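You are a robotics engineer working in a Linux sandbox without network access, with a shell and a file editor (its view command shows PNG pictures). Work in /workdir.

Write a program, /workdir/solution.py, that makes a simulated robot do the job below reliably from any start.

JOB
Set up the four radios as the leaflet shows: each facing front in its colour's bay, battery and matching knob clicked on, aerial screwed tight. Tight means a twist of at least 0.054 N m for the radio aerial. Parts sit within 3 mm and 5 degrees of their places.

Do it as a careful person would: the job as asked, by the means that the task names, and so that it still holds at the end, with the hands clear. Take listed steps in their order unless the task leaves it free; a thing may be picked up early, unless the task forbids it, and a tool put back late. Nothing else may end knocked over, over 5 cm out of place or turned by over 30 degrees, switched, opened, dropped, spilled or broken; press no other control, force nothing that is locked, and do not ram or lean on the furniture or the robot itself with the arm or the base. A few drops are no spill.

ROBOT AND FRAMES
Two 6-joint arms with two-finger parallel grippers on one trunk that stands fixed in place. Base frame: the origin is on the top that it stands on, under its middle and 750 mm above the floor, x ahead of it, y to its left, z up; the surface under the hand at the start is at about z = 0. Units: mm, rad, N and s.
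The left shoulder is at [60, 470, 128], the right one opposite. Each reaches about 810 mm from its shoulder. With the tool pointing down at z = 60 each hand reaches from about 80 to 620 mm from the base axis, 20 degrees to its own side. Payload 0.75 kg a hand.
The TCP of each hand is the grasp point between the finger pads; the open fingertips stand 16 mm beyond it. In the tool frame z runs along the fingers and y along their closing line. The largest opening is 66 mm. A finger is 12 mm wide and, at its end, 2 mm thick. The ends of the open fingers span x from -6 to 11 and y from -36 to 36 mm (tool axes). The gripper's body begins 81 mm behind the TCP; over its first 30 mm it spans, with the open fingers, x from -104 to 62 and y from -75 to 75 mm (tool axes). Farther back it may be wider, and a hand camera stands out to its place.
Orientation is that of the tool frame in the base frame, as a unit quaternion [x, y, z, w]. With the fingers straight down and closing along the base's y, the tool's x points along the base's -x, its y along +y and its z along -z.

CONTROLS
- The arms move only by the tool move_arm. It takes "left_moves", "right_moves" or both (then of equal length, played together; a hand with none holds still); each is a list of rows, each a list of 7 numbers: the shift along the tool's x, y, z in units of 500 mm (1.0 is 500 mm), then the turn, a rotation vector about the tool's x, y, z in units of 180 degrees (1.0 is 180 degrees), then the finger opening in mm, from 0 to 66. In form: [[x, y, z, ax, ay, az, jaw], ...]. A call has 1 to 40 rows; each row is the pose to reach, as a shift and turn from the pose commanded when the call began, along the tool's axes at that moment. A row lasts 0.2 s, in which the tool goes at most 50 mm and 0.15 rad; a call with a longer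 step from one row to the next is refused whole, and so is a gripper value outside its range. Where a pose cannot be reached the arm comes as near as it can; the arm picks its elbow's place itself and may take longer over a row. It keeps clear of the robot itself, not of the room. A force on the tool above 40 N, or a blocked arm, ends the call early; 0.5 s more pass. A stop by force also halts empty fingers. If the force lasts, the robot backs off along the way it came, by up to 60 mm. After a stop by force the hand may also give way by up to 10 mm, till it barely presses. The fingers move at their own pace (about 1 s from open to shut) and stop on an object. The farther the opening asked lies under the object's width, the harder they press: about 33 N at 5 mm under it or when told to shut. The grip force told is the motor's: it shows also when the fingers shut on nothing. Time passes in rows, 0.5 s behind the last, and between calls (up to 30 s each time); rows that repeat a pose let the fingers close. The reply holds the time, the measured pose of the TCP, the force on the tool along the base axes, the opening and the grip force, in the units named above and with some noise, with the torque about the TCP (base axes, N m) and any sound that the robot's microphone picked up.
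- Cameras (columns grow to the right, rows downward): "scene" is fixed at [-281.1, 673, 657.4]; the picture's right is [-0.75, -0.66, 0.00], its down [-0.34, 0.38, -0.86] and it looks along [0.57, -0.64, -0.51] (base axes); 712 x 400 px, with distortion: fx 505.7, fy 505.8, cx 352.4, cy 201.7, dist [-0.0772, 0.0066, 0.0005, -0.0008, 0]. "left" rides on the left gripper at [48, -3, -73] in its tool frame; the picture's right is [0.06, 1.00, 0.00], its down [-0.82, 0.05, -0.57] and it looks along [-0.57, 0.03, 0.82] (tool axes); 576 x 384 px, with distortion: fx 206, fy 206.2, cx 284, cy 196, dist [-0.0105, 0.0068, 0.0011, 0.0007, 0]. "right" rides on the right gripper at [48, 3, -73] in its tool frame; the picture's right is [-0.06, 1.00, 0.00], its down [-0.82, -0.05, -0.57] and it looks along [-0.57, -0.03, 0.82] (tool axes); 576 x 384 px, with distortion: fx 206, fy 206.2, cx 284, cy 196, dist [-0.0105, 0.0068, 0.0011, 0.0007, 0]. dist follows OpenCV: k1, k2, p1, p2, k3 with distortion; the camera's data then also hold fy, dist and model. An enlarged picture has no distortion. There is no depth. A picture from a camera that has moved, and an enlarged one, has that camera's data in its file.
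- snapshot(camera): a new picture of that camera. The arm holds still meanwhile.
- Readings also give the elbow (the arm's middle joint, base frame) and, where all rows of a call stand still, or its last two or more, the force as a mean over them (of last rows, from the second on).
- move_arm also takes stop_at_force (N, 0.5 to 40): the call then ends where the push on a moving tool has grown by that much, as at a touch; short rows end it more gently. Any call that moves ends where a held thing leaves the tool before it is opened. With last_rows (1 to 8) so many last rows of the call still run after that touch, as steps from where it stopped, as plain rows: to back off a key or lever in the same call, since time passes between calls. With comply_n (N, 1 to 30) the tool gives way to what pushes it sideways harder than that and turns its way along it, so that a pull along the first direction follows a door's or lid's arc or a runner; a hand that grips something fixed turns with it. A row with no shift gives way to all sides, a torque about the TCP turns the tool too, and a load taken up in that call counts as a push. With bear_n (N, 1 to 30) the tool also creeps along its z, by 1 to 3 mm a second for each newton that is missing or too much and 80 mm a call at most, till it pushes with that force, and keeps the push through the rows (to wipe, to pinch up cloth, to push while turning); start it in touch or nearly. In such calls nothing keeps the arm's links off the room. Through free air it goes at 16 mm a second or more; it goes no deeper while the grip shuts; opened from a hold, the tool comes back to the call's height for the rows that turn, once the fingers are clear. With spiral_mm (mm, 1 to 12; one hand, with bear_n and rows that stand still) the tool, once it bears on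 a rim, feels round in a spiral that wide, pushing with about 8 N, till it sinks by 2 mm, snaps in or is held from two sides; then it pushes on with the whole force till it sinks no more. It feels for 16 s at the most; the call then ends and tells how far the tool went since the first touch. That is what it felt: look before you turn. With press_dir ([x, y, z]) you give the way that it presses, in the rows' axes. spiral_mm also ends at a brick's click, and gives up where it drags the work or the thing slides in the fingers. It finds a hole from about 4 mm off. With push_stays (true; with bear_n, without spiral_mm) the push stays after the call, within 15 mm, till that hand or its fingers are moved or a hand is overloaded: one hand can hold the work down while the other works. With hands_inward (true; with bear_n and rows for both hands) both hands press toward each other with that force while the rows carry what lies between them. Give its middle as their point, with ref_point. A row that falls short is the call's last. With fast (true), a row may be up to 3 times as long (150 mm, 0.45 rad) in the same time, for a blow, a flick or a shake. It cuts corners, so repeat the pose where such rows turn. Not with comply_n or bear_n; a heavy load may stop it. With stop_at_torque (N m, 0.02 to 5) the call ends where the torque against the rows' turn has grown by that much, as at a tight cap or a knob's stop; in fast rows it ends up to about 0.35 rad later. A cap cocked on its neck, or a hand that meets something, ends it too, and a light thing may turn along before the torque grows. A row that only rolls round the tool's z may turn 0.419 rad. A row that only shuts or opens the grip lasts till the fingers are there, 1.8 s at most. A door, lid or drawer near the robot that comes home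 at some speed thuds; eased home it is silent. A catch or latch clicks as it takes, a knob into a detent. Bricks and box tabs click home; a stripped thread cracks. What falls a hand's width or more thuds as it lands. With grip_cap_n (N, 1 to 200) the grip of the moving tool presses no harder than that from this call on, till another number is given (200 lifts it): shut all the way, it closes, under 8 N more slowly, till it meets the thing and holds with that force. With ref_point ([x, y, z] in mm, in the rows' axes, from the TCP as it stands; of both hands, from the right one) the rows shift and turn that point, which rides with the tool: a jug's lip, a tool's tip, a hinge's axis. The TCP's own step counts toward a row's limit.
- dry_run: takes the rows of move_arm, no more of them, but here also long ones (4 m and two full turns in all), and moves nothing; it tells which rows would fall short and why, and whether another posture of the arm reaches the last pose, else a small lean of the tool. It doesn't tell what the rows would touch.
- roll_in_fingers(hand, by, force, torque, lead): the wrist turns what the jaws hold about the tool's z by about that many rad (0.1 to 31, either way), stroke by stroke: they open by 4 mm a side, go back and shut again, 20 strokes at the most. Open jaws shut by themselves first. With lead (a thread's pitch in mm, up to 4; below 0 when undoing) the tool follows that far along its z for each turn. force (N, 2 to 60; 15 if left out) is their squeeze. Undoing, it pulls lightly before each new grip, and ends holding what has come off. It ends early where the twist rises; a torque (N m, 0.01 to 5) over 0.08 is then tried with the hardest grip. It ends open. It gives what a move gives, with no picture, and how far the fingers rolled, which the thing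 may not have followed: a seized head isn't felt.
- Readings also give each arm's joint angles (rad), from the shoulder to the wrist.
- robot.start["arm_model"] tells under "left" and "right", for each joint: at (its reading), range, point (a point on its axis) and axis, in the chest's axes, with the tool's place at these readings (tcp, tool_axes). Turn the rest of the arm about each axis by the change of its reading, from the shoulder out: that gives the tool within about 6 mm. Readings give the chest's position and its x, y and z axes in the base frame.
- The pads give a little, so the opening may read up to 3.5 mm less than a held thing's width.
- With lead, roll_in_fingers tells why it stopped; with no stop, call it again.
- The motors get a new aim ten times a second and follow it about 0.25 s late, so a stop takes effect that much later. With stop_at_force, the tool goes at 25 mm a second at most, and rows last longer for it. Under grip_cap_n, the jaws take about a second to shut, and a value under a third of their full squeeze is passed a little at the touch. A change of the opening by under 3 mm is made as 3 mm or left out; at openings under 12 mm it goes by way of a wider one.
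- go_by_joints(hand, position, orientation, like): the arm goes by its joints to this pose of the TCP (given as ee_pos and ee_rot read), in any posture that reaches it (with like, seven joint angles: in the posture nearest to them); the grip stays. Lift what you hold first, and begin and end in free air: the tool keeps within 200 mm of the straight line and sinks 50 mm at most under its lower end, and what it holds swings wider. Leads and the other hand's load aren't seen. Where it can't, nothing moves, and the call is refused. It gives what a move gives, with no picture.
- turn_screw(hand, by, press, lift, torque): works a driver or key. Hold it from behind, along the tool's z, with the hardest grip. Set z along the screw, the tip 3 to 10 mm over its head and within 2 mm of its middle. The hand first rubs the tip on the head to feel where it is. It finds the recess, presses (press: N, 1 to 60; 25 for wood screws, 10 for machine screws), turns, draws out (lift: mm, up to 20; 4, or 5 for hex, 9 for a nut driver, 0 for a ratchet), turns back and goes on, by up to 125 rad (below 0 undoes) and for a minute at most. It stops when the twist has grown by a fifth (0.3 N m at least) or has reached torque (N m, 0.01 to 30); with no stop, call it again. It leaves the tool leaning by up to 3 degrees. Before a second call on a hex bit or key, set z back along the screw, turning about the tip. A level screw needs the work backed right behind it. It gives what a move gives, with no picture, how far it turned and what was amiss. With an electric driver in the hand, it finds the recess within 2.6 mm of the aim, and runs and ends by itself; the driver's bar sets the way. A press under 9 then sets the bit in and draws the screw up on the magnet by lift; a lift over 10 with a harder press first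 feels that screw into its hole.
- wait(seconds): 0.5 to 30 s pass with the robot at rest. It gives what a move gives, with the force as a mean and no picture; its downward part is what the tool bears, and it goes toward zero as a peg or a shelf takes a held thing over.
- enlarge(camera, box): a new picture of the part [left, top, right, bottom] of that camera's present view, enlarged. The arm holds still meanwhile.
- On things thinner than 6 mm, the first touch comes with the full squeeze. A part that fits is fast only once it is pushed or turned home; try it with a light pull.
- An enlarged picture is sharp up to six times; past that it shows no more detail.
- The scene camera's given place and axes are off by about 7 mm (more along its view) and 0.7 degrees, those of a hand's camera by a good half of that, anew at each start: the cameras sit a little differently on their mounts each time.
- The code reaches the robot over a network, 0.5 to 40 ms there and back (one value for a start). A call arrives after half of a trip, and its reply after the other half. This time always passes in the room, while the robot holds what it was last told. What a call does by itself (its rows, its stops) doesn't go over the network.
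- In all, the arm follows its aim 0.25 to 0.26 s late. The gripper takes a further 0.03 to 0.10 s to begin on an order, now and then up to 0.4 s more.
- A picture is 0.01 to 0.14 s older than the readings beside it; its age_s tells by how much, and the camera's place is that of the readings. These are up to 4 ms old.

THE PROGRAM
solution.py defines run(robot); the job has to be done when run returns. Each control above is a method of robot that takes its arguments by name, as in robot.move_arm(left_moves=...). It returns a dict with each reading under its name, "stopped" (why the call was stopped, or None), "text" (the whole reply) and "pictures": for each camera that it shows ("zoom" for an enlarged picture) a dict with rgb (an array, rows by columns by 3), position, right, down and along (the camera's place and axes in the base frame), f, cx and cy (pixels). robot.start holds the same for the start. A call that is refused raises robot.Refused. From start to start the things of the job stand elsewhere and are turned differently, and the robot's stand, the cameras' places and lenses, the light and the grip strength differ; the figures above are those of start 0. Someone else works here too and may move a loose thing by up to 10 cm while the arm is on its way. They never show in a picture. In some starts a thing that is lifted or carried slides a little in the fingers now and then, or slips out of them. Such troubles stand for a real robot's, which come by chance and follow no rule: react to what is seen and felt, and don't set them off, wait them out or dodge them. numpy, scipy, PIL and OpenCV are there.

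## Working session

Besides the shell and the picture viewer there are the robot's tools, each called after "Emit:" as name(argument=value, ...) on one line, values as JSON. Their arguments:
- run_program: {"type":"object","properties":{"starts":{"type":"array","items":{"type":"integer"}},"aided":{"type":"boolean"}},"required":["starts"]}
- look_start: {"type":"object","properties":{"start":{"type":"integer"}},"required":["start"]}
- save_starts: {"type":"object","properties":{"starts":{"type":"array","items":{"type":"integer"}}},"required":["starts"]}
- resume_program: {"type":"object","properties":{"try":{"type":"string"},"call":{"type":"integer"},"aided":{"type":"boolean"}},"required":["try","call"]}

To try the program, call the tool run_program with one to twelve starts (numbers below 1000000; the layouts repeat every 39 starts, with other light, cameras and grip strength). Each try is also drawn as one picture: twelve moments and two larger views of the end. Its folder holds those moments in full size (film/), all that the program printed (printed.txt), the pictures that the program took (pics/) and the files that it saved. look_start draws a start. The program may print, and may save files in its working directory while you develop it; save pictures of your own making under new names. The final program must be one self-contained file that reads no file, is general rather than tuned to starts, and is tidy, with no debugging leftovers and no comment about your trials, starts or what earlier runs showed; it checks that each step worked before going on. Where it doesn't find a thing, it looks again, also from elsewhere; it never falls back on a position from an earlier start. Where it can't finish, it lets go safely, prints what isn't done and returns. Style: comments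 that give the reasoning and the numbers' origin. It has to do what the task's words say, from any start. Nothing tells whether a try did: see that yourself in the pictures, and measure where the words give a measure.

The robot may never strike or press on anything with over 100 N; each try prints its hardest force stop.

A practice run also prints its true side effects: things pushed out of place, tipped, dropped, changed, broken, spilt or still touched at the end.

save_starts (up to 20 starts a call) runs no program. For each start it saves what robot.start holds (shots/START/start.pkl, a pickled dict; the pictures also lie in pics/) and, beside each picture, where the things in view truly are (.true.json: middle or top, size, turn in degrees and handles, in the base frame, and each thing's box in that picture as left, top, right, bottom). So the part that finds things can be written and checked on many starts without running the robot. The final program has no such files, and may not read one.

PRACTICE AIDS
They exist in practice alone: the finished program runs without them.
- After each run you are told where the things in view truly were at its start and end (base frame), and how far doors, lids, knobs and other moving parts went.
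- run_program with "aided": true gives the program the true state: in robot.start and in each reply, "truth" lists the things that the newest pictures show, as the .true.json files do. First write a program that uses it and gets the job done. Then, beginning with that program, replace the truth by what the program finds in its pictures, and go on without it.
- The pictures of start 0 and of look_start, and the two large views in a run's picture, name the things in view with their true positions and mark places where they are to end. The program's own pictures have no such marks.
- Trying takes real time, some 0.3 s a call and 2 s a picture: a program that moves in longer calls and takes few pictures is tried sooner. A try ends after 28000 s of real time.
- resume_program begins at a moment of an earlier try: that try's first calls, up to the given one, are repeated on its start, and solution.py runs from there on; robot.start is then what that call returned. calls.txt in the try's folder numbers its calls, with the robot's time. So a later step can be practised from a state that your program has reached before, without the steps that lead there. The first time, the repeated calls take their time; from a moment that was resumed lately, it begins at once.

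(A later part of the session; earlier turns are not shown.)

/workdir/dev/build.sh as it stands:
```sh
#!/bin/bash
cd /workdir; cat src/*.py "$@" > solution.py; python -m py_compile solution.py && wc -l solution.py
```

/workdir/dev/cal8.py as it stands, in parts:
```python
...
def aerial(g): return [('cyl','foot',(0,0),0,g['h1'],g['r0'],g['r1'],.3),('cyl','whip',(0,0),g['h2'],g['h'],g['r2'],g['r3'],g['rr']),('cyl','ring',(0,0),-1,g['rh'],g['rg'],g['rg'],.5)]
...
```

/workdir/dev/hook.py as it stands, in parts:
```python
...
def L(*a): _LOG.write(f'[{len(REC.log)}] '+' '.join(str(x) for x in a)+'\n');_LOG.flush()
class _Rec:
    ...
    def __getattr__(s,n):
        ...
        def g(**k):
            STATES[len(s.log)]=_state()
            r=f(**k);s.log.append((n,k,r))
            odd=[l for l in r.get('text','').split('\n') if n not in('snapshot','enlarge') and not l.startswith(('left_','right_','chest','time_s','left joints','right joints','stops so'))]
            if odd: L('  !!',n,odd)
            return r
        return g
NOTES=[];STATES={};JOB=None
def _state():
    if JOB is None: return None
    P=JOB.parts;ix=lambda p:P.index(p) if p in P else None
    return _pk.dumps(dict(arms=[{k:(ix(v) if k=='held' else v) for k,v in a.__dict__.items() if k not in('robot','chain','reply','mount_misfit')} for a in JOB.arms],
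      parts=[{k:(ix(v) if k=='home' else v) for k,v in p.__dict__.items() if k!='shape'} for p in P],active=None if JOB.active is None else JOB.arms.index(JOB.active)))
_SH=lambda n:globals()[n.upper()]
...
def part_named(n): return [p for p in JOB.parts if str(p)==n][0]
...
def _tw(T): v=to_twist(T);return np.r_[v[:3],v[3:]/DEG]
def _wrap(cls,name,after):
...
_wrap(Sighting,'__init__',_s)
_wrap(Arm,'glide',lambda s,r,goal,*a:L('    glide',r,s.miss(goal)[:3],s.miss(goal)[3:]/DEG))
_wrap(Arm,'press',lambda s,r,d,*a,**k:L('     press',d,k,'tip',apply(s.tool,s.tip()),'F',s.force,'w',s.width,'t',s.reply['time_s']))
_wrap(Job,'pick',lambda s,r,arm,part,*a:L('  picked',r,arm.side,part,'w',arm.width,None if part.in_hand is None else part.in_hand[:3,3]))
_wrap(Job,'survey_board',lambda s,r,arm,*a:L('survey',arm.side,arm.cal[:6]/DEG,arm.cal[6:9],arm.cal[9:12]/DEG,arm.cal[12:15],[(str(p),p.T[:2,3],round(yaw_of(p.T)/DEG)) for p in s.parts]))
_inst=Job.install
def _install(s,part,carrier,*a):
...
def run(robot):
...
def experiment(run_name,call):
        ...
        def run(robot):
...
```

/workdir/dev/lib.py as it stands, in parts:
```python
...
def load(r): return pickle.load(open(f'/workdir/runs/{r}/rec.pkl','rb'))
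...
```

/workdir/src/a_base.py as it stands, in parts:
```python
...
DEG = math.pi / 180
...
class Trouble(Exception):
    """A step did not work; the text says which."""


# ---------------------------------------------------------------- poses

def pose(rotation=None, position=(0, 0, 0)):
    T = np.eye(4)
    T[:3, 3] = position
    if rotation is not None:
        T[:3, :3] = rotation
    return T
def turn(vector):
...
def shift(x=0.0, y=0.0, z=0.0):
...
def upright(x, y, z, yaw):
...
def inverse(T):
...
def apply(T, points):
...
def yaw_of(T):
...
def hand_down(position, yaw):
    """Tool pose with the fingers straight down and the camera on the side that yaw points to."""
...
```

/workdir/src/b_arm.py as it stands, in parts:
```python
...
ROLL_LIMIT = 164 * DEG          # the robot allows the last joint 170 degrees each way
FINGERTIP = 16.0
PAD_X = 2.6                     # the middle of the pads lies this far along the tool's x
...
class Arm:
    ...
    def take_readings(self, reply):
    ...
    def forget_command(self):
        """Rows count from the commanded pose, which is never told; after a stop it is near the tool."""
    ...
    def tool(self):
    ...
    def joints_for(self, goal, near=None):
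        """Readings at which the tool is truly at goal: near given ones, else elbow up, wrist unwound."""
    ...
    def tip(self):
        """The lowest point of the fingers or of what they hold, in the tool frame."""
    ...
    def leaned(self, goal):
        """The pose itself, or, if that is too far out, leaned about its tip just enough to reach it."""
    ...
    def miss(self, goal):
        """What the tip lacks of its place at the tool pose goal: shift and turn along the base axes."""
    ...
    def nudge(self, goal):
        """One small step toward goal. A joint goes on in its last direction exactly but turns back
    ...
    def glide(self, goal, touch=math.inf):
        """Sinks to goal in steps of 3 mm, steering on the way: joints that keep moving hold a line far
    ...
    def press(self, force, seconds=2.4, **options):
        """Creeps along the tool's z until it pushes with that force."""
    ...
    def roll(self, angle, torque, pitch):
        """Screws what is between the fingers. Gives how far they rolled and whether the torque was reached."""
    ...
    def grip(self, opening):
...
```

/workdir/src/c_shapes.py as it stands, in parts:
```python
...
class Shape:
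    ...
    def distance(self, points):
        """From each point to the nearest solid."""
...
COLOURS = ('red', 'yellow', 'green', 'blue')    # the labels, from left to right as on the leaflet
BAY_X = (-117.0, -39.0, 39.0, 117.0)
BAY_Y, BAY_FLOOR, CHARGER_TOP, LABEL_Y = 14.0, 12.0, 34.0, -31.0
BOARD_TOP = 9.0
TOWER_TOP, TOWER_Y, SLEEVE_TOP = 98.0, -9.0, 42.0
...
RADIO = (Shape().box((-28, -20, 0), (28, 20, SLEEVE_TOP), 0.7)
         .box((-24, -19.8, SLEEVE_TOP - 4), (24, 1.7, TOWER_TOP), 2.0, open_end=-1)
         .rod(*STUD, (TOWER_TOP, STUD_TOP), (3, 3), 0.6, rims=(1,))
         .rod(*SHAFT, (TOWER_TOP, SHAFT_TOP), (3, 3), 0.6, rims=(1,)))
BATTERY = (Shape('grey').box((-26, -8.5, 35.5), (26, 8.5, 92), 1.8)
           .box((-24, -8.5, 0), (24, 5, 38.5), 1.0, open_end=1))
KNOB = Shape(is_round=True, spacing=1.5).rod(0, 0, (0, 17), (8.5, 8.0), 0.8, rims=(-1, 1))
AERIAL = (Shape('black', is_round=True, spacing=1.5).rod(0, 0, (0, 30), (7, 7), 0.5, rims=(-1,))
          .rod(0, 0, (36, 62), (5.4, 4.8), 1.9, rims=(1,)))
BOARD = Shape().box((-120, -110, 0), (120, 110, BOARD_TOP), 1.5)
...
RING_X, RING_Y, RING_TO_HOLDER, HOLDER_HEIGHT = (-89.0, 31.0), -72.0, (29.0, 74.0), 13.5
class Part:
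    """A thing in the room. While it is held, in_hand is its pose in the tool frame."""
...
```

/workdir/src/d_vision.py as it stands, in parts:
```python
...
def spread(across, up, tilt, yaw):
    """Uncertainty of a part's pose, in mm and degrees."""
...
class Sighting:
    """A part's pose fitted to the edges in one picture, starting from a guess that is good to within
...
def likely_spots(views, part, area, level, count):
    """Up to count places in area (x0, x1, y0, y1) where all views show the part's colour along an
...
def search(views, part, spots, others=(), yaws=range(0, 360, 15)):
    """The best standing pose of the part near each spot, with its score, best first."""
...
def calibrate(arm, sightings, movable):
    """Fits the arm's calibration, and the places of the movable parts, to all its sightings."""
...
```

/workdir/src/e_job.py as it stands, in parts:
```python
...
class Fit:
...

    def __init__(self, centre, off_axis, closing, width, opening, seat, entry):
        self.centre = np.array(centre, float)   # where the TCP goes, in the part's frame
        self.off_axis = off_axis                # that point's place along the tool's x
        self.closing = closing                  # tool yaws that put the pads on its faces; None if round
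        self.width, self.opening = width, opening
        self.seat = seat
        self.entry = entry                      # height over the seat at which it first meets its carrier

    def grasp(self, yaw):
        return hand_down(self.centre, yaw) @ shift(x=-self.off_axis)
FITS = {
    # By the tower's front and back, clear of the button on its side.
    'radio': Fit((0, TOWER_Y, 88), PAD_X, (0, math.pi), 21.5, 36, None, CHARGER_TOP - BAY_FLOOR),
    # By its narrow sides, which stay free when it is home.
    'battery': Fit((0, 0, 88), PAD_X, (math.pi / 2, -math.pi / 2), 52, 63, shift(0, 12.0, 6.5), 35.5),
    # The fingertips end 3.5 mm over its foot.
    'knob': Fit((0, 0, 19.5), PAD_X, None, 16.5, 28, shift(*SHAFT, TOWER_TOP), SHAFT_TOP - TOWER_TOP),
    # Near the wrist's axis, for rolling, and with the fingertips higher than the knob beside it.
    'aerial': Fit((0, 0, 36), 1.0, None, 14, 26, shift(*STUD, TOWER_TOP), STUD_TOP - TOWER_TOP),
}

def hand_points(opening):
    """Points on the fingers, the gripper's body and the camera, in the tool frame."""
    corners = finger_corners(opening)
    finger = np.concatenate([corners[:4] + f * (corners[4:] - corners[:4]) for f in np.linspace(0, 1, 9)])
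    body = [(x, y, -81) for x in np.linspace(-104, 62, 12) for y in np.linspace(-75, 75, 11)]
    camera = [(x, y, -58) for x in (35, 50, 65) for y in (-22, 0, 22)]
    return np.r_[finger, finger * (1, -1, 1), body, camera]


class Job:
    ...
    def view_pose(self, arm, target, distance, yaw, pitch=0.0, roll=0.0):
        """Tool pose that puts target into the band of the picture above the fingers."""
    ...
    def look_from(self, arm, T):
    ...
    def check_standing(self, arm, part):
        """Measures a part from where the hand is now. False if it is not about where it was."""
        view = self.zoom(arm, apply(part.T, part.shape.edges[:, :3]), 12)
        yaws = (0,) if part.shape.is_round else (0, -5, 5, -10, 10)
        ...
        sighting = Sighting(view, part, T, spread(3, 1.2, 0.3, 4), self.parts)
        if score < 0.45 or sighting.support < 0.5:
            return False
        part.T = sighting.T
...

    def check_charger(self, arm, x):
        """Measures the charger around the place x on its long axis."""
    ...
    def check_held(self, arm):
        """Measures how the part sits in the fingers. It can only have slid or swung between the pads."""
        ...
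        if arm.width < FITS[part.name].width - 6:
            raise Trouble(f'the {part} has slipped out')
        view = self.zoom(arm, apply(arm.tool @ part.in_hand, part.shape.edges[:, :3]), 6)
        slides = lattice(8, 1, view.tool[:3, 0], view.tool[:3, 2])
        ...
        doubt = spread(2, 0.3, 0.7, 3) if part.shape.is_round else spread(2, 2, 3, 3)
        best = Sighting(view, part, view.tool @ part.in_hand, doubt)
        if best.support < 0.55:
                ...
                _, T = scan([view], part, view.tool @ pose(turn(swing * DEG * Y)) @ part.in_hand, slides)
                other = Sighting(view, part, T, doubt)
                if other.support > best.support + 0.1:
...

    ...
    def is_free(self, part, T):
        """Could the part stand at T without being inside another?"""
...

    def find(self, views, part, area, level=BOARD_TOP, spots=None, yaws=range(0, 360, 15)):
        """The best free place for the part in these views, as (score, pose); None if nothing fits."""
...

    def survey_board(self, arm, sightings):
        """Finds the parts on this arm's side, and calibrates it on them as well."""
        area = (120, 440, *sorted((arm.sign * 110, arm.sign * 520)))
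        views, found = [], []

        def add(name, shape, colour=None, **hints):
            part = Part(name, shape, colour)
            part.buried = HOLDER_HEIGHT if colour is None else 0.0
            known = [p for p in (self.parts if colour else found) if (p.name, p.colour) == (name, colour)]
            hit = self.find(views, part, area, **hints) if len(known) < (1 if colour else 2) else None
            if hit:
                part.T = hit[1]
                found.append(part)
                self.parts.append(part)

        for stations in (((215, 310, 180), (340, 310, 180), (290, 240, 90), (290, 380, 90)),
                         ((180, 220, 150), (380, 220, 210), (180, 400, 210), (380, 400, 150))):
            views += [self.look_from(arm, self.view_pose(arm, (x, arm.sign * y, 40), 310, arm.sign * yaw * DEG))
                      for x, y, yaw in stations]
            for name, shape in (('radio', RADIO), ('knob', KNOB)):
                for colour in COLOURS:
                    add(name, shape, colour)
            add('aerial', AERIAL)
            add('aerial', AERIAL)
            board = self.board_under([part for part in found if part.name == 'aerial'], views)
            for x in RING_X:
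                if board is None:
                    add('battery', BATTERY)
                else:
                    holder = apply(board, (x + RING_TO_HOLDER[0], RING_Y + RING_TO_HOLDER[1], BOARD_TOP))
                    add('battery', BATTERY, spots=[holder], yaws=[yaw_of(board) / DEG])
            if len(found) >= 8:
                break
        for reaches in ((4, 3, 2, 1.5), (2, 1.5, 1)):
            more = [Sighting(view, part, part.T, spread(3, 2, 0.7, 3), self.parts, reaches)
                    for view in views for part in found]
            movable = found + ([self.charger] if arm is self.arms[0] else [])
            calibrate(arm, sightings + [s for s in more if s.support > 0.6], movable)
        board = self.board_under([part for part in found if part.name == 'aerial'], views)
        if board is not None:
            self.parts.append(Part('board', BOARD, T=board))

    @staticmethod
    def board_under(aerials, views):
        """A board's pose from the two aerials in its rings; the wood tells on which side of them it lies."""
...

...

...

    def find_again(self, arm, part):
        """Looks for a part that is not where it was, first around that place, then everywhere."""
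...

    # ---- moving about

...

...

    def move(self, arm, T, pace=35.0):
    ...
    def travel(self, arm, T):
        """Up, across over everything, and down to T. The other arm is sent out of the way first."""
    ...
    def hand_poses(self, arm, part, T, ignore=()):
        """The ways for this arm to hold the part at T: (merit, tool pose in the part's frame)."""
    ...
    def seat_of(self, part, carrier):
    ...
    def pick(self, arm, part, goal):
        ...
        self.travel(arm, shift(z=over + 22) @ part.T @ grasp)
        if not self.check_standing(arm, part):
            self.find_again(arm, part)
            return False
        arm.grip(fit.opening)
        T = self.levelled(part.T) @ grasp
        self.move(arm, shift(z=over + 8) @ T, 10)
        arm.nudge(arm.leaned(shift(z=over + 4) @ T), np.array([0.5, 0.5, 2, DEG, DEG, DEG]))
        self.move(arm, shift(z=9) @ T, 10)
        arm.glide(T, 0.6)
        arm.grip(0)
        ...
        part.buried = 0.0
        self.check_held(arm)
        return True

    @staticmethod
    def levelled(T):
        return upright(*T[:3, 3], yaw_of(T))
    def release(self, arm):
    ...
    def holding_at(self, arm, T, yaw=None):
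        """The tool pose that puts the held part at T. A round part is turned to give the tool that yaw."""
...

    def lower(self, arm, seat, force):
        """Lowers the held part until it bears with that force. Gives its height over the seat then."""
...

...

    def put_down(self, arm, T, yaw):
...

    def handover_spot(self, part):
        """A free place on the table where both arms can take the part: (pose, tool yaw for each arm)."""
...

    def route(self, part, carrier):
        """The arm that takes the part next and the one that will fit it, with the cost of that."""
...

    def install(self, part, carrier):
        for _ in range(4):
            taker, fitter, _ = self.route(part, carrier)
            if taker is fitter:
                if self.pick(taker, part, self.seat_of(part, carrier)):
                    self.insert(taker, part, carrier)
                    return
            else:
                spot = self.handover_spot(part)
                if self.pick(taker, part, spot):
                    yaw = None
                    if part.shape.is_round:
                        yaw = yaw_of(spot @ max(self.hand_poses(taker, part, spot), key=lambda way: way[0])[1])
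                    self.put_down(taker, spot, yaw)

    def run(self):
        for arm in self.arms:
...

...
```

```bash
cd /workdir; python - <<'E'
s=open('src/e_job.py').read()
def rep(a,b):
    global s
    assert a in s,a
    s=s.replace(a,b)
def cut(a,b,new):
    global s
    i=s.index(a);j=s.index(b,i) if b else len(s)
    s=s[:i]+new+s[j:]
rep("opening, seat, entry):","opening, seat, entry, sunk):")
rep("at which it first meets its carrier\n","at which it first meets its carrier\n        self.sunk = sunk                        # and below which it stands by itself and may be let go\n")
rep("None, CHARGER_TOP - BAY_FLOOR),","None, CHARGER_TOP - BAY_FLOOR, 3),")
rep("shift(0, 12.0, 6.5), 35.5),","shift(0, 12.0, 6.0), 36, 20),")
rep("SHAFT_TOP - TOWER_TOP),","SHAFT_TOP - TOWER_TOP, 4.5),")
rep("STUD_TOP - TOWER_TOP),","STUD_TOP - TOWER_TOP, 4.8),")
rep("if score < 0.45 or sighting.support < 0.5:","if score < 0.45 or sighting.support < 0.6:")
rep("best = Sighting(view, part, view.tool @ part.in_hand, doubt)","best = Sighting(view, part, view.tool @ part.in_hand, doubt, self.parts)")
rep("other = Sighting(view, part, T, doubt)","other = Sighting(view, part, T, doubt, self.parts)")
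cut("    def find(self, views","    def survey_board",'''    def level_at(self, point):
        """The height of the board or the table under a point."""
        boards = [part for part in self.parts if part.name == 'board']
        on_board = any(BOARD.distance(apply(inverse(board.T), [(*point[:2], 4)]))[0] < 0 for board in boards)
        return BOARD_TOP if on_board else 0.0

    def find(self, views, part, area, level=None, spots=None, yaws=range(0, 360, 15)):
        """The best free place where the part stands in these views; None if nothing fits."""
        if spots is None:
            spots = likely_spots(views, part, area, BOARD_TOP, 8)
            spots = [np.r_[spot[:2], self.level_at(spot) if level is None else level] for spot in spots]
            spots = [spot for spot in spots if self.is_free(part, shift(*spot))][:3]
        hits = [hit for hit in search(views, part, spots, self.parts, yaws) if self.is_free(part, hit[1])]
        return hits[0][1] if hits and hits[0][0] > 0.58 else None

''')
cut("    def survey_board","    @staticmethod\n    def board_under",'''    def survey_board(self, arm, sightings):
        """Finds the board on this arm's side and the parts on it, and calibrates the arm on them as well."""
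        area = (120, 440, *sorted((arm.sign * 110, arm.sign * 520)))
        views, found, board = [], [], Part('board', BOARD)

        def add(name, shape, colour=None, **hints):
            part = Part(name, shape, colour)
            part.buried = HOLDER_HEIGHT if colour is None else 0.0
            known = [p for p in (self.parts if colour else found) if (p.name, p.colour) == (name, colour)]
            if len(known) < (1 if colour else 2):
                part.T = self.find(views, part, area, BOARD_TOP if board.T is None else None, **hints)
            if part.T is not None:
                found.append(part)
                self.parts.append(part)

        for stations in (((215, 310, 180), (340, 310, 180), (290, 240, 90), (290, 380, 90)),
                         ((180, 220, 150), (380, 220, 210), (180, 400, 210), (380, 400, 150))):
            views += [self.look_from(arm, self.view_pose(arm, (x, arm.sign * y, 40), 310, arm.sign * yaw * DEG))
                      for x, y, yaw in stations]
            for name, shape in (('radio', RADIO), ('knob', KNOB)):
                for colour in COLOURS:
                    add(name, shape, colour)
            add('aerial', AERIAL)
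            add('aerial', AERIAL)
            board.T = self.board_under([part for part in found if part.name == 'aerial'], views)
            for x in RING_X:
                if board.T is None:
                    add('battery', BATTERY)
                else:
                    holder = apply(board.T, (x + RING_TO_HOLDER[0], RING_Y + RING_TO_HOLDER[1], BOARD_TOP))
                    add('battery', BATTERY, spots=[holder], yaws=[yaw_of(board.T) / DEG])
            if board.T is not None and board not in self.parts:
                self.parts.append(board)
            if len(found) >= 8:
                break
        for reaches in ((4, 3, 2, 1.5), (2, 1.5, 1)):
            more = [Sighting(view, part, part.T, spread(3, 2, 0.7, 3), self.parts, reaches)
                    for view in views for part in found]
            movable = found + ([self.charger] if arm is self.arms[0] else [])
            calibrate(arm, sightings + [s for s in more if s.support > 0.6], movable)

''')
cut("    def find_again","    # ---- moving about",'''    def find_again(self, part):
        """Looks for a part that is not where it was: first around that place, then all over the table."""
        for x, y in [part.T[:2, 3], (260, 0), (280, 300), (280, -300)]:
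            arm = self.arms[int(y > 0)]
            views = [self.look_from(arm, self.view_pose(arm, (x + dx, y + dy, 30), 310, yaw * DEG))
                     for dx, dy, yaw in ((-60, 0, 180), (60, 0, 180), (0, -60, 90), (0, 60, -90))]
            T = self.find(views, part, (x - 160, x + 160, y - 160, y + 160))
            if T is not None:
                part.T = T
                return
        raise Trouble(f'the {part} was not found again')

''')
rep("""        if not self.check_standing(arm, part):
            self.find_again(arm, part)
            return False
""","""        if not self.check_standing(arm, part):
            raise Lost(part)
""")
rep("""        arm.nudge(arm.leaned(shift(z=over + 4) @ T), np.array([0.5, 0.5, 2, DEG, DEG, DEG]))
""","""        arm.nudge(arm.leaned(shift(z=over + 4) @ T))
""")
rep("arm.glide(T, 0.6)","arm.glide(T)")
rep("""            arm.grip(fit.opening)
            raise Trouble(f'the fingers missed the {part}')
""","""            arm.grip(fit.opening)
            raise Lost(part)
""")
rep("""        self.check_held(arm)
        return True

    @staticmethod
    def levelled""","""        self.check_held(arm)

    @staticmethod
    def levelled""")
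rep("""            raise Trouble(f'the {part} has slipped out')
""","""            raise Trouble(f'the {part} has slipped out')
""")
cut("    def lower(self","    def handover_spot",'''    def put_down(self, arm, T):
        part, yaw = arm.held, None
        if part.shape.is_round:
            yaw = yaw_of(T @ max(self.hand_poses(arm, part, T), key=lambda way: way[0])[1])
        self.travel(arm, shift(z=22) @ self.holding_at(arm, T, yaw))
        self.check_held(arm)
        arm.glide(shift(z=-3) @ self.holding_at(arm, T, yaw), touch=5)
        arm.press(2, 0.8)
        self.release(arm)
        part.T = upright(*part.T[:2, 3], T[2, 3], yaw_of(part.T))

    def check_carrier(self, arm, part, carrier):
        """Measures the place where the part belongs."""
        if carrier is self.charger:
            seen = self.check_charger(arm, BAY_X[COLOURS.index(part.colour)])
        else:
            seen = self.check_standing(arm, carrier)
        if not seen:
            raise Trouble(f'the {carrier} is not where it was')
        self.settle(carrier)

    def settle(self, carrier):
        """What is fitted to a part goes where that part goes."""
        for part in self.parts:
            if part.home is carrier:
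                part.T = self.seat_of(part, carrier)
                self.settle(part)

    def front_yaw(self, arm, carrier, tool_pose):
        """A tool yaw with the camera before the radio, as near to square as the wrist allows."""
        yaws = [yaw_of(carrier.T) + angle * DEG for angle in (-90, -110, -70, -130, -50)]
        return next(yaw for yaw in yaws if abs(arm.joints_for(tool_pose(yaw))[5]) < ROLL_LIMIT)

    def insert(self, arm, part, carrier):
        """Sets the held part into or onto its carrier, so far that it stands by itself."""
        fit, yaw = FITS[part.name], None
        if part.shape.is_round:
            yaw = self.front_yaw(arm, carrier, lambda yaw: self.holding_at(arm, self.seat_of(part, carrier), yaw))

        def over(height, back=0.0):
            return shift(z=height) @ self.holding_at(arm, self.seat_of(part, carrier) @ shift(y=back), yaw)

        def measure():
            self.check_held(arm)
            self.check_carrier(arm, part, carrier)

        def offset():
            x, y, z = apply(inverse(self.seat_of(part, carrier)) @ arm.tool, arm.tip())
            return math.hypot(x, y), z

        if part.name == 'battery':
            # It passes the tower with only 2 mm to spare, so it comes down a little behind its place.
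            self.travel(arm, over(TOWER_TOP + 6, 6))
            measure()
            self.move(arm, over(fit.entry + 20, 4), 12)
        else:
            self.travel(arm, over(fit.entry + 20))
        measure()
        entered = False
        for spiral in (2, 2, 3, 3, 4, 4):
            if not entered:
                arm.glide(over(fit.entry + 9))
                measure()
                arm.glide(over(fit.entry - 5), touch=5)
            # The arm meets the hole about every other time; from the rim it has to feel for it.
            if entered or offset()[1] > fit.entry - 2.2:
                arm.press(6, 0.6, spiral_mm=spiral)
            if offset()[1] > fit.sunk - 1:
                arm.press(6)
            measure()
            aside, height = offset()
            entered = aside < 3.5 and height < fit.entry - 1.7
            if entered and height < fit.sunk:
                return
            if not entered:
                self.move(arm, shift(z=fit.entry + 17 - height) @ arm.tool, 8)
        raise Trouble(f'the {part} did not go into the {carrier}')

    def click_home(self, arm, part):
        """Presses a battery or knob home with the closed fingertips, in which a held one would slide.
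        Both snap in at 10 to 14 N."""
        top = apply(part.T, part.shape.height * Z)

        def on_top(yaw):
            return hand_down(top + FINGERTIP * Z, yaw) @ shift(x=-PAD_X)

        T = on_top(self.front_yaw(arm, part.home, on_top))
        arm.grip(0)
        self.travel(arm, shift(z=FITS[part.name].sunk + 12) @ T)
        arm.glide(shift(z=-1) @ T, touch=5)
        for force in (15, 20, 26, 32):
            if not arm.clicked:
                arm.press(force)
        self.move(arm, shift(z=25) @ arm.tool, 10)
        arm.grip(66)
        if not arm.clicked:
            raise Trouble(f'the {part} did not click on the {part.home}')

    def screw(self, arm, part, carrier):
        """The thread takes three turns of 1 mm. TIGHTEN is felt at the wrist beyond the arm's friction."""
        seat, rolled = self.seat_of(part, carrier), 0.0
        for _ in range(8):
            angle, tight = arm.roll(2 * math.pi, TIGHTEN, 1.0)
            rolled += angle
            if tight:
                return
            if arm.reply['stopped']:
                break
            # The hand drifts by a millimetre or two with each turn.
            height = FITS['aerial'].centre[2] + max(0.0, 3 - rolled / (2 * math.pi))
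            arm.glide(hand_down(apply(seat, height * Z), yaw_of(arm.tool)))
        raise Trouble(f'the aerial of the {carrier} did not get tight')

    def fit_on(self, arm, part, carrier):
        arm.clicked = False
        self.insert(arm, part, carrier)
        if part.name == 'aerial':
            self.screw(arm, part, carrier)
        self.release(arm)
        part.home = carrier
        self.settle(carrier)
        if part.name in ('battery', 'knob'):
            if not arm.clicked:
                self.click_home(arm, part)
        elif not self.check_standing(arm, part):
            raise Trouble(f'the {part} is not in its place')

''')
cut("    def install(self","    def run(self",'''    def install(self, part, carrier):
        for _ in range(6):
            taker, fitter, _ = self.route(part, carrier)
            goal = self.seat_of(part, carrier) if taker is fitter else self.handover_spot(part)
            try:
                self.pick(taker, part, goal)
                if taker is fitter:
                    return self.fit_on(taker, part, carrier)
                self.put_down(taker, goal)
            except Lost as lost:
                self.find_again(lost.part)
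        raise Trouble(f'the {part} could not be fitted')

''')
rep("def hand_points(opening):","""# N m: well over the 0.054 asked for, and under the 0.14 at which the fingers slip on the aerial.
TIGHTEN = 0.09


def hand_points(opening):""")
open('src/e_job.py','w').write(s)
s=open('src/a_base.py').read()
rep('''    """A step did not work; the text says which."""
''','''    """A step did not work; the text says which."""


class Lost(Trouble):
    """A part is not where it was thought to be."""

    def __init__(self, part):
        super().__init__(f'the {part} is not where it was')
        self.part = part
''')
open('src/a_base.py','w').write(s)
s=open('dev/hook.py').read()
rep("lambda s,r,goal,*a:L('    glide',r,s.miss(goal)[:3],s.miss(goal)[3:]/DEG))","lambda s,r,goal,*a,**k:L('    glide',s.miss(goal)[:3],s.miss(goal)[3:]/DEG,s.force))")
rep("L('  picked',r,","L('  picked',")
rep("""            if odd: L('  !!',n,odd)
""","""            if odd: L('  !!',n,odd)
            for t in r.get('truth') or []:
                if 'crew radio' in t['name'] and 'board' not in t['name'] or 'knob' in t['name'] or 'charger' in t['name']:
                    held=JOB and any(a.held is not None and t['name'].split()[0]==a.held.colour and a.held.name==t['name'].split()[-1] for a in JOB.arms)
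                    c=np.array(t['centre']);o=SEEN.get(t['name'])
                    if not held and o is not None and np.abs(c-o).max()>2.5: L('  ** MOVED',t['name'],o,'->',c,t.get('yaw'),t.get('tilt'))
                    if held: SEEN[t['name']]=None
                    elif o is None or np.abs(c-o).max()>2.5: SEEN[t['name']]=c
""")
rep("NOTES=[];","SEEN={};NOTES=[];")
rep("_inst=Job.install","""def _co(s,r,arm,part,carrier):
    if part.in_hand is not None: L('   rel',_tw(inverse(s.seat_of(part,carrier))@arm.tool@part.in_hand)[:5])
_wrap(Job,'check_carrier',_co)
_wrap(Job,'find_again',lambda s,r,part:L('  FOUND AGAIN',part,part.T[:3,3]))
_inst=Job.install""")
open('dev/hook.py','w').write(s)
E
dev/build.sh dev/hook.py
```

```text
1477 solution.py
```

Emit:
run_program(starts=[0,1,2,3], aided=true)

```text
start 0: the program ran to its end; ended at 430 s after 330 calls; force stops 0; side effects: crew radios battery3 is still touched; picture: runs/020_start0/film.png
truly, at the start (base frame, mm): radio charger middle [258.0, -42.0, 17.0], turned -96.0 degrees; red crew radio middle [368.0, -425.0, 63.0], turned -90.0 degrees; yellow crew radio middle [364.0, 319.0, 63.0], turned -90.0 degrees; green crew radio middle [383.0, -301.0, 63.0], turned -149.0 degrees; blue crew radio middle [376.0, 210.0, 63.0], turned -2.0 degrees; radio battery middle [298.0, -425.0, 55.0], turned -90.0 degrees; red channel knob middle [220.0, 292.0, 18.0], turned -90.0 degrees; radio aerial middle [224.0, -396.0, 40.0], turned -90.0 degrees; yellow channel knob middle [220.0, 172.0, 18.0], turned -90.0 degrees; radio battery middle [298.0, -305.0, 55.0], turned -90.0 degrees; green channel knob middle [222.0, -428.0, 18.0], turned -59.0 degrees; radio aerial middle [224.0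, -276.0, 40.0], turned -90.0 degrees; radio battery middle [294.0, 199.0, 55.0], turned -90.0 degrees; blue channel knob middle [224.0, -332.0, 18.0], turned -90.0 degrees; radio aerial middle [220.0, 228.0, 40.0], turned -90.0 degrees; crew radio parts board middle [296.0, -365.0, 12.0], turned -90.0 degrees
truly, at the end (base frame, mm): radio charger middle [258.0, -42.0, 17.0], turned -96.0 degrees; red crew radio middle [285.0, 73.0, 66.0], turned -96.0 degrees; yellow crew radio middle [276.0, -5.0, 66.0], turned -96.0 degrees; green crew radio middle [268.0, -82.0, 65.0], turned -96.0 degrees; blue crew radio middle [258.0, -160.0, 66.0], turned -96.0 degrees; radio battery middle [298.0, -425.0, 55.0], turned -90.0 degrees; radio aerial middle [224.0, -396.0, 40.0], turned -90.0 degrees; radio aerial middle [220.0, 348.0, 40.0], turned -90.0 degrees; radio battery middle [280.0, -82.0, 77.0], turned -96.0 degrees; green channel knob middle [222.0, -428.0, 18.0], turned -59.0 degrees; radio aerial middle [224.0, -276.0, 40.0], turned -90.0 degrees; blue channel knob middle [224.0, -332.0, 18.0], turned -90.0 degrees; crew radio leaflet middle [535.0, -50.0, 133.0], turned -90.0 degrees; crew radio parts board middle [296.0, -365.0, 12.0], turned -90.0 degrees; crew radio parts board middle [292.0, 259.0, 12.0], turned -90.0 degrees
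"solution.py", line 1403, in g
    r=f(**k);s.log.append((n,k,r))
           ~~~~~~~~~~~~^^
Refused: 32 is not a number from 1 to 30

start 1: the program ran to its end; ended at 904 s after 665 calls; force stops 0; side effects: crew radios aerial1 is still touched; crew radios knob green is still touched; picture: runs/020_start1/film.png
truly, at the start (base frame, mm): radio charger middle [240.0, -57.0, 17.0], turned -97.0 degrees; red crew radio middle [367.0, -422.0, 63.0], turned -90.0 degrees; yellow crew radio middle [356.0, 320.0, 63.0], turned -88.0 degrees; green crew radio middle [367.0, -302.0, 63.0], turned -90.0 degrees; blue crew radio middle [360.0, 200.0, 63.0], turned -88.0 degrees; radio battery middle [297.0, -422.0, 55.0], turned -90.0 degrees; red channel knob middle [219.0, 300.0, 18.0], turned 28.0 degrees; radio aerial middle [223.0, -394.0, 40.0], turned -90.0 degrees; radio battery middle [286.0, 317.0, 55.0], turned -88.0 degrees; yellow channel knob middle [217.0, 167.0, 18.0], turned -88.0 degrees; radio aerial middle [212.0, 343.0, 40.0], turned -88.0 degrees; radio battery middle [297.0, -302.0, 55.0], turned -90.0 degrees; green channel knob middle [223.0, -450.0, 18.0], turned -90.0 degrees; radio battery middle [290.0, 197.0, 55.0], turned -88.0 degrees; radio aerial middle [215.0, 223.0, 40.0], turned -88.0 degrees; pen cap middle [619.0, -353.0, 102.0], turned 27.0 degrees
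truly, at the end (base frame, mm): radio charger middle [240.0, -57.0, 17.0], turned -97.0 degrees; red crew radio middle [268.0, 56.0, 66.0], turned -97.0 degrees; yellow crew radio middle [259.0, -21.0, 66.0], turned -97.0 degrees; green crew radio middle [250.0, -95.0, 68.0], turned -97.0 degrees; blue crew radio middle [239.0, -175.0, 66.0], turned -97.0 degrees; radio battery middle [251.0, -176.0, 64.0], turned -97.0 degrees; red channel knob middle [258.0, 44.0, 119.0], turned 60.0 degrees; radio aerial middle [244.0, -77.0, 143.0], turned -119.0 degrees; radio battery middle [280.0, 55.0, 64.0], turned -97.0 degrees; yellow channel knob middle [248.0, -33.0, 119.0], turned 71.0 degrees; radio aerial middle [212.0, 343.0, 40.0], turned -88.0 degrees; radio battery middle [261.0, -97.0, 66.0], turned -98.0 degrees; green channel knob middle [241.0, -104.0, 122.0], turned -73.0 degrees; radio aerial middle [223.0, -274.0, 40.0], turned -90.0 degrees; radio battery middle [270.0, -22.0, 64.0], turned -97.0 degrees; blue channel knob middle [229.0, -187.0, 119.0], turned -166.0 degrees
^^^^^^^^
  File "solution.py", line 1320, in fit_on
    self.screw(arm, part, carrier)
    ~~~~~~~~~~^^^^^^^^^^^^^^^^^^^^
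  File "solution.py", line 1314, in screw
    raise Trouble(f'the aerial of the {carrier} did not get tight')
<run_path>.Trouble: the aerial of the green radio did not get tight

start 2: the program ran to its end; ended at 452 s after 352 calls; force stops 0; side effects: crew radios battery1 is still touched; picture: runs/020_start2/film.png
truly, at the start (base frame, mm): radio charger middle [246.0, -14.0, 17.0], turned -11.0 degrees; red crew radio middle [367.0, -422.0, 63.0], turned -90.0 degrees; yellow crew radio middle [343.0, 304.0, 63.0], turned 0.0 degrees; green crew radio middle [350.0, -299.0, 63.0], turned 12.0 degrees; blue crew radio middle [329.0, 194.0, 63.0], turned -94.0 degrees; radio battery middle [297.0, -422.0, 55.0], turned -90.0 degrees; red channel knob middle [192.0, 296.0, 18.0], turned -94.0 degrees; radio aerial middle [223.0, -394.0, 40.0], turned -90.0 degrees; radio battery middle [267.0, 319.0, 55.0], turned -94.0 degrees; yellow channel knob middle [184.0, 176.0, 18.0], turned -94.0 degrees; radio aerial middle [196.0, 352.0, 40.0], turned -94.0 degrees; radio battery middle [297.0, -302.0, 55.0], turned -90.0 degrees; green channel knob middle [241.0, -458.0, 18.0], turned 115.0 degrees; radio battery middle [259.0, 199.0, 55.0], turned -94.0 degrees; blue channel knob middle [227.0, -344.0, 18.0], turned 37.0 degrees; radio aerial middle [188.0, 232.0, 40.0], turned -94.0 degrees
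truly, at the end (base frame, mm): radio charger middle [246.0, -14.0, 17.0], turned -11.0 degrees; red crew radio middle [134.0, 22.0, 66.0], turned -11.0 degrees; yellow crew radio middle [210.0, 7.0, 66.0], turned -11.0 degrees; green crew radio middle [287.0, -7.0, 66.0], turned -11.0 degrees; blue crew radio middle [364.0, -21.0, 66.0], turned -11.0 degrees; radio battery middle [368.0, -9.0, 79.0], turned -11.0 degrees; red channel knob middle [192.0, 296.0, 18.0], turned -94.0 degrees; radio aerial middle [223.0, -394.0, 40.0], turned -90.0 degrees; radio battery middle [267.0, 319.0, 55.0], turned -94.0 degrees; yellow channel knob middle [184.0, 176.0, 18.0], turned -94.0 degrees; radio aerial middle [196.0, 352.0, 40.0], turned -94.0 degrees; radio battery middle [289.0, 4.0, 64.0], turned -11.0 degrees; green channel knob middle [241.0, -458.0, 18.0], turned 115.0 degrees; radio aerial middle [223.0, -274.0, 40.0], turned -90.0 degrees; radio battery middle [259.0, 199.0, 55.0], turned -94.0 degrees; blue channel knob middle [227.0, -344.0, 18.0], turned 37.0 degrees
"solution.py", line 1403, in g
    r=f(**k);s.log.append((n,k,r))
           ~~~~~~~~~~~~^^
Refused: 32 is not a number from 1 to 30

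start 3: the program ran to its end; ended at 570 s after 439 calls; force stops 0; side effects: crew radios battery2 is still touched; picture: runs/020_start3/film.png
truly, at the start (base frame, mm): radio charger middle [303.0, 9.0, 17.0], turned -90.0 degrees; red crew radio middle [343.0, -384.0, 63.0], turned -20.0 degrees; yellow crew radio middle [367.0, 372.0, 63.0], turned -90.0 degrees; green crew radio middle [335.0, -249.0, 63.0], turned 81.0 degrees; blue crew radio middle [352.0, 232.0, 63.0], turned 163.0 degrees; radio battery middle [283.0, -367.0, 55.0], turned -94.0 degrees; red channel knob middle [228.0, 328.0, 18.0], turned 12.0 degrees; radio aerial middle [211.0, -334.0, 40.0], turned -94.0 degrees; radio battery middle [297.0, 372.0, 55.0], turned -90.0 degrees; yellow channel knob middle [223.0, 224.0, 18.0], turned -90.0 degrees; radio battery middle [290.0, -247.0, 55.0], turned -94.0 degrees; green channel knob middle [207.0, -390.0, 18.0], turned -94.0 degrees; radio aerial middle [219.0, -214.0, 40.0], turned -94.0 degrees; radio battery middle [297.0, 252.0, 55.0], turned -90.0 degrees; blue channel knob middle [215.0, -270.0, 18.0], turned -94.0 degrees; radio aerial middle [223.0, 280.0, 40.0], turned -90.0 degrees
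truly, at the end (base frame, mm): radio charger middle [303.0, 9.0, 17.0], turned -90.0 degrees; red crew radio middle [318.0, 125.0, 65.0], turned -90.0 degrees; yellow crew radio middle [318.0, 47.0, 66.0], turned -90.0 degrees; green crew radio middle [318.0, -30.0, 66.0], turned -90.0 degrees; blue crew radio middle [317.0, -109.0, 66.0], turned -90.0 degrees; radio battery middle [329.0, -109.0, 64.0], turned -91.0 degrees; red channel knob middle [228.0, 328.0, 18.0], turned 12.0 degrees; radio aerial middle [211.0, -334.0, 40.0], turned -94.0 degrees; radio battery middle [330.0, 124.0, 77.0], turned -90.0 degrees; yellow channel knob middle [223.0, 224.0, 18.0], turned -90.0 degrees; radio battery middle [329.0, -30.0, 64.0], turned -90.0 degrees; green channel knob middle [207.0, -390.0, 18.0], turned -94.0 degrees; radio aerial middle [219.0, -214.0, 40.0], turned -94.0 degrees; radio battery middle [297.0, 252.0, 55.0], turned -90.0 degrees; blue channel knob middle [215.0, -270.0, 18.0], turned -94.0 degrees; radio aerial middle [223.0, 280.0, 40.0], turned -90.0 degrees
"solution.py", line 1403, in g
    r=f(**k);s.log.append((n,k,r))
           ~~~~~~~~~~~~^^
Refused: 32 is not a number from 1 to 30
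```

```bash
cd /workdir; for s in 0 2 3; do echo "== $s"; tail -n 60 runs/020_start$s/log.txt | grep -v 'sight\|File\|^  *[~^a-z]' | tail -n 14 | cut -c1-200; done; echo == 1;  tail -n 60 runs/020_start1/log.txt | grep -v 'sight\|File\|^  *[~^a-z]' | tail -n 24 | cut -c1-200; grep MOVED runs/020*/log.txt | cut -c1-160
```

```text
== 0
[301]    rel [-0.5  0.5 45.9  0.4  0.6]
[306]     glide [-0.6 -0.9 -1.2] [0.4 0.4 0.3] [ 0.6 -1.3  0.9]
[307]      press 6 {} tip [287.7 -84.   39.7] F [-0.5 -2.3  6.7] w 51.1 t 397.8
[309]    rel [ 0.5 -1.  21.2  0.5 -0.4]
[310]   !! move_arm ['the right tool went since the first touch: [0.1, 0.0, -6.8]', 'stopped in row 3 (right hand): it sank and bears again, or is held from two sides; the commanded pose is now the me
[310]      press 6 {'spiral_mm': 2} tip [287.8 -84.3  32.6] F [-0.7 -2.3 -0.4] w 51.1 t 400.7
[312]    rel [ 0.6  0.2 13.8  1.  -0.7]
[326]     glide [ -0.3  -0.8 -14.5] [-1.1 -0.2 -0.2] [1.9 2.2 5.2]
[327]      press 15 {} tip [291.9 -82.4 123.6] F [ 0.9 -2.2 15.8] w 0.0 t 423.8
[328]      press 20 {} tip [292.4 -82.  123.3] F [ 0.1 -2.3 20.7] w 0.0 t 426.7
[329]      press 26 {} tip [293.1 -81.4 123.2] F [-0.7 -4.3 28.2] w 0.0 t 429.6
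[329] Traceback (most recent call last):
Refused: 32 is not a number from 1 to 30

== 2
[316]    rel [  2.2   5.6 100.6   4.9  -3.5]
[319]    rel [-0.   5.  59.5  1.6 -0.6]
[324]     glide [-0.1 -0.1 -2.8] [-0.2 -0.7 -0.2] [-1.7 -2.3 -0.9]
[326]    rel [-0.1  0.3 47.9  0.1  0.7]
[332]     glide [-0.3  0.3 -1.9] [ 0.8 -1.4 -0.1] [0.5 0.7 0.5]
[333]      press 6 {} tip [363.3  -7.5  33.6] F [0.1 3.3 5.4] w 51.2 t 423.0
[335]    rel [ 0.5  0.9 15.3 -0.   1.3]
[348]     glide [  0.1  -0.6 -16.2] [ 1.2 -0.1  0.4] [-0.9 -0.3  4.6]
[349]      press 15 {} tip [363.6  -2.8 125.2] F [ 2.2  3.7 18.3] w 0.0 t 445.7
[350]      press 20 {} tip [363.7  -2.6 125.5] F [ 1.8  1.9 22.6] w 0.0 t 448.6
[351]      press 26 {} tip [364.2  -1.3 125.2] F [-0.9  1.7 28.8] w 0.0 t 451.6
[351] Traceback (most recent call last):
Refused: 32 is not a number from 1 to 30

== 3
[407]    rel [  2.6   7.8 101.4   0.    0.4]
[410]    rel [ 0.2  5.1 56.4  0.1 -0.1]
[414]     glide [-0.2 -0.  -1.9] [ 0.7 -0.5  0.3] [ 3.6 -4.   1. ]
[416]    rel [-0.2  0.7 46.9 -0.5 -0.7]
[421]     glide [-0.8 -1.   0.7] [-0.4  0.2  0. ] [ 1.6 -1.4  1.7]
[422]      press 6 {} tip [334.5 125.3  34.1] F [ 1.2 -1.   6.8] w 51.1 t 543.7
[424]    rel [-1.   2.4 14.9  1.2 -0. ]
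[435]     glide [ -0.1   1.2 -15.3] [-0.4  0.6  0.2] [ 1.6 -2.6  8.9]
[436]      press 15 {} tip [334.6 121.4 124.8] F [ 0.7 -2.4 17.2] w 0.0 t 564.4
[437]      press 20 {} tip [335.3 120.8 124.5] F [-0.3 -0.3 21. ] w 0.0 t 567.3
[438]      press 26 {} tip [336.3 120.  124.2] F [-2.6  0.3 27.7] w 0.0 t 570.2
[438] Traceback (most recent call last):
Refused: 32 is not a number from 1 to 30

== 1
[614]    rel [-0.3 -0.2  2.1 -0.3 -0.1]
[623]     glide [ 0.  -0.2 -2.3] [-0.  -0.5 -0.2] [ 3.4 -7.2  2.1]
[624]      press 15 {} tip [254.5 -31.6 127.9] F [ 1.1 -4.1 15.1] w 0.0 t 755.7
[625]   !! move_arm ['heard: snap']
[625]      press 20 {} tip [254.6 -31.8 127.2] F [ 0.3  0.  20.1] w 0.0 t 758.6
[627]   done yellow knob [0. 0. 0. 0. 0. 0.]
[627] install aerial green radio
[639]     glide [-0.1 -0.1  0.1] [ 0.4  0.3 -0.3] [1.5 0.3 1.3]
[642]   picked right aerial w 12.7 [ 0.1 -0.  35.5]
[647]    rel [-0.8  0.4 25.   0.1 -0.6]
[650]     glide [-0.1  0.5 -1. ] [ 0.1 -0.1  0.2] [1.3 4.  1. ]
[652]    rel [ 0.2  0.2 16.5  0.  -0. ]
[657]     glide [-0.7  0.3 -1.7] [-0.5 -0.  -0.3] [-0.4  1.7  5.5]
[659]    rel [ 0.3  0.5  2.8 -0.   0.1]
[660]   !! roll_in_fingers ['fingers rolled: 6.283', 'strokes: 3']
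[662]     glide [0.6 0.9 3.4] [ 0.9 -0.8  0.4] [2.1 4.4 0.4]
[663]   !! roll_in_fingers ['fingers rolled: 6.283', 'strokes: 3']
[664]     glide [-1.4  0.8  5.6] [ 0.3  0.5 -0.2] [ 1.3  2.8 -0.7]
[665]   !! roll_in_fingers ['fingers rolled: 0.0', 'strokes: 0', 'stopped: the jaws are shut, and hold nothing']
[665]   ** MOVED green crew radio [249. -98.  66.] -> [250. -95.  68.] -97.0 4
[665]   ** MOVED green channel knob [ 238. -110.  119.] -> [ 241. -104.  122.] -73.0 4
[665] Traceback (most recent call last):
<run_path>.Trouble: the aerial of the green radio did not get tight

runs/020_start1/log.txt:[665]   ** MOVED green crew radio [249. -98.  66.] -> [250. -95.  68.] -97.0 4
runs/020_start1/log.txt:[665]   ** MOVED green channel knob [ 238. -110.  119.] -> [ 241. -104.  122.] -73.0 4
```

```bash
cd /workdir; python - <<'E'
import sys;sys.path.insert(0,'dev')
from lib import *
st,log,notes=load('020_start1')
for i in range(656,665):
    n,k,r=log[i]
    if n in('move_arm','roll_in_fingers'):
        print(i+1,n,{a:(b if 'moves' not in a else np.round(np.array(b[-1])*[500,500,500,180,180,180,1],1)) for a,b in k.items()},r['right_ee_pos'],r['right_gripper_width'],r['right_grasp_force'],round(r['right_joint angles'][6]/DEG),r['right_wrist_force'],r['time_s'])
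for s in (0,2,3):
    st,log,notes=load(f'020_start{s}')
    print([ (t['centre'],t.get('tilt'),t['yaw']) for t in log[-1][2]['truth'] if 'battery' in t['name'] and t['centre'][2]>70])
E
ls runs/020_start1/film | tail -3
```

```text
657 move_arm {'right_moves': array([0.3, 0.6, 4.1, 0.4, 0.3, 0. , 0. ])} [246.5, -89.0, 149.1] 12.7 33.1 71 [-0.4, 1.7, 5.5] 791.8
660 roll_in_fingers {'hand': 'right', 'by': 6.283185307179586, 'force': 12, 'torque': 0.09, 'lead': 1.0} [245.9, -87.9, 154.9] 62.3 0.0 71 [0.6, 0.8, 0.9] 836.5
661 move_arm {'right_moves': array([ 0.6, -1.5, 10. ,  1.4,  0.5,  0.2, 62.3])} [245.6, -88.6, 151.9] 62.3 0.1 71 [0.2, 1.1, 1.1] 837.3
662 move_arm {'right_moves': array([-0. , -0.1, -9.2, -2.6, -0.9,  0. , 62.3])} [245.4, -88.9, 145.4] 62.3 0.1 71 [2.1, 4.4, 0.4] 838.0
663 roll_in_fingers {'hand': 'right', 'by': 6.283185307179586, 'force': 12, 'torque': 0.09, 'lead': 1.0} [243.0, -85.8, 142.2] 65.4 0.1 81 [-0.3, 0.4, -0.2] 894.5
664 move_arm {'right_moves': array([ -3.2,  -3.8, -10.7,  -0.5,  -1.2,   0.2,  65.4])} [246.6, -89.1, 142.2] 65.4 0.0 81 [1.3, 2.8, -0.7] 895.2
665 roll_in_fingers {'hand': 'right', 'by': 6.283185307179586, 'force': 12, 'torque': 0.09, 'lead': 1.0} [246.9, -94.6, 144.0] 39.7 10.3 81 [-0.2, -4.8, -3.0] 904.5
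[([280.0, -82.0, 77.0], 3, -96.0)]
[([368.0, -9.0, 79.0], 3, -11.0)]
[([330.0, 124.0, 77.0], 2, -90.0)]
09_627s.png
10_837s.png
11_904s.png
```

View /workdir/runs/020_start1/film.png

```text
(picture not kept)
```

```bash
cd /workdir; cat > dev/x8.py <<'E'
@experiment('020_start1',659)
def _(job,arm):
    part=arm.held;carrier=part_named('green radio');seat=job.seat_of(part,carrier)
    def tr(r): return [(t['centre'],t['yaw']) for t in r.get('truth',[]) if 'aerial' in t['name'] and t['centre'][2]>100]
    for by,F,tq in ((1,12,0.09),(2,12,0.09),(2,10,0.06),(4,12,0.09),(4,20,0.09),(6,20,0.09),(6,20,0.09)):
        t=arm.reply['time_s'] if hasattr(arm,'reply') else 0
        r=job.robot.roll_in_fingers(hand=arm.side,by=by,force=F,torque=tq,lead=1.0)
        arm.take_readings(r);arm.forget_command()
        T=hand_down(apply(seat,(0,0,38)),yaw_of(arm.tool))
        L('ROLL',by,F,tq,arm.miss(T)[:3],round(arm.q[5]/DEG),arm.force,arm.width,round(r['time_s']-t),tr(r))
        arm.jaw=24.;arm.glide(T)
    arm.grip(26);job.move(arm,shift(z=60)@arm.tool,10)
E
dev/build.sh dev/hook.py dev/x8.py
```

```text
1489 solution.py
```

Emit:
resume_program(try="020_start1", call=659, aided=true)

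```text
start 1: the program ran to its end; ended at 959 s after 16 calls; force stops 0; side effects: none; picture: runs/021_start1/film.png
truly, at the start (base frame, mm): radio charger middle [240.0, -57.0, 17.0], turned -97.0 degrees; red crew radio middle [367.0, -422.0, 63.0], turned -90.0 degrees; yellow crew radio middle [356.0, 320.0, 63.0], turned -88.0 degrees; green crew radio middle [367.0, -302.0, 63.0], turned -90.0 degrees; blue crew radio middle [360.0, 200.0, 63.0], turned -88.0 degrees; radio battery middle [297.0, -422.0, 55.0], turned -90.0 degrees; red channel knob middle [219.0, 300.0, 18.0], turned 28.0 degrees; radio aerial middle [223.0, -394.0, 40.0], turned -90.0 degrees; radio battery middle [286.0, 317.0, 55.0], turned -88.0 degrees; yellow channel knob middle [217.0, 167.0, 18.0], turned -88.0 degrees; radio aerial middle [212.0, 343.0, 40.0], turned -88.0 degrees; radio battery middle [297.0, -302.0, 55.0], turned -90.0 degrees; green channel knob middle [223.0, -450.0, 18.0], turned -90.0 degrees; radio battery middle [290.0, 197.0, 55.0], turned -88.0 degrees; radio aerial middle [215.0, 223.0, 40.0], turned -88.0 degrees; pen cap middle [619.0, -353.0, 102.0], turned 27.0 degrees
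truly, at the end (base frame, mm): radio charger middle [240.0, -58.0, 17.0], turned -97.0 degrees; red crew radio middle [268.0, 56.0, 66.0], turned -97.0 degrees; yellow crew radio middle [259.0, -21.0, 66.0], turned -97.0 degrees; green crew radio middle [249.0, -98.0, 66.0], turned -97.0 degrees; blue crew radio middle [239.0, -175.0, 66.0], turned -97.0 degrees; radio battery middle [251.0, -176.0, 64.0], turned -97.0 degrees; red channel knob middle [258.0, 44.0, 119.0], turned 60.0 degrees; radio aerial middle [242.0, -84.0, 141.0], turned -123.0 degrees; radio battery middle [279.0, 55.0, 64.0], turned -97.0 degrees; yellow channel knob middle [248.0, -33.0, 119.0], turned 71.0 degrees; radio aerial middle [212.0, 343.0, 40.0], turned -88.0 degrees; radio battery middle [261.0, -99.0, 64.0], turned -98.0 degrees; green channel knob middle [239.0, -110.0, 119.0], turned -74.0 degrees; radio battery middle [270.0, -22.0, 64.0], turned -97.0 degrees; blue channel knob middle [229.0, -187.0, 119.0], turned -166.0 degrees; radio aerial middle [215.0, 223.0, 40.0], turned -88.0 degrees
```

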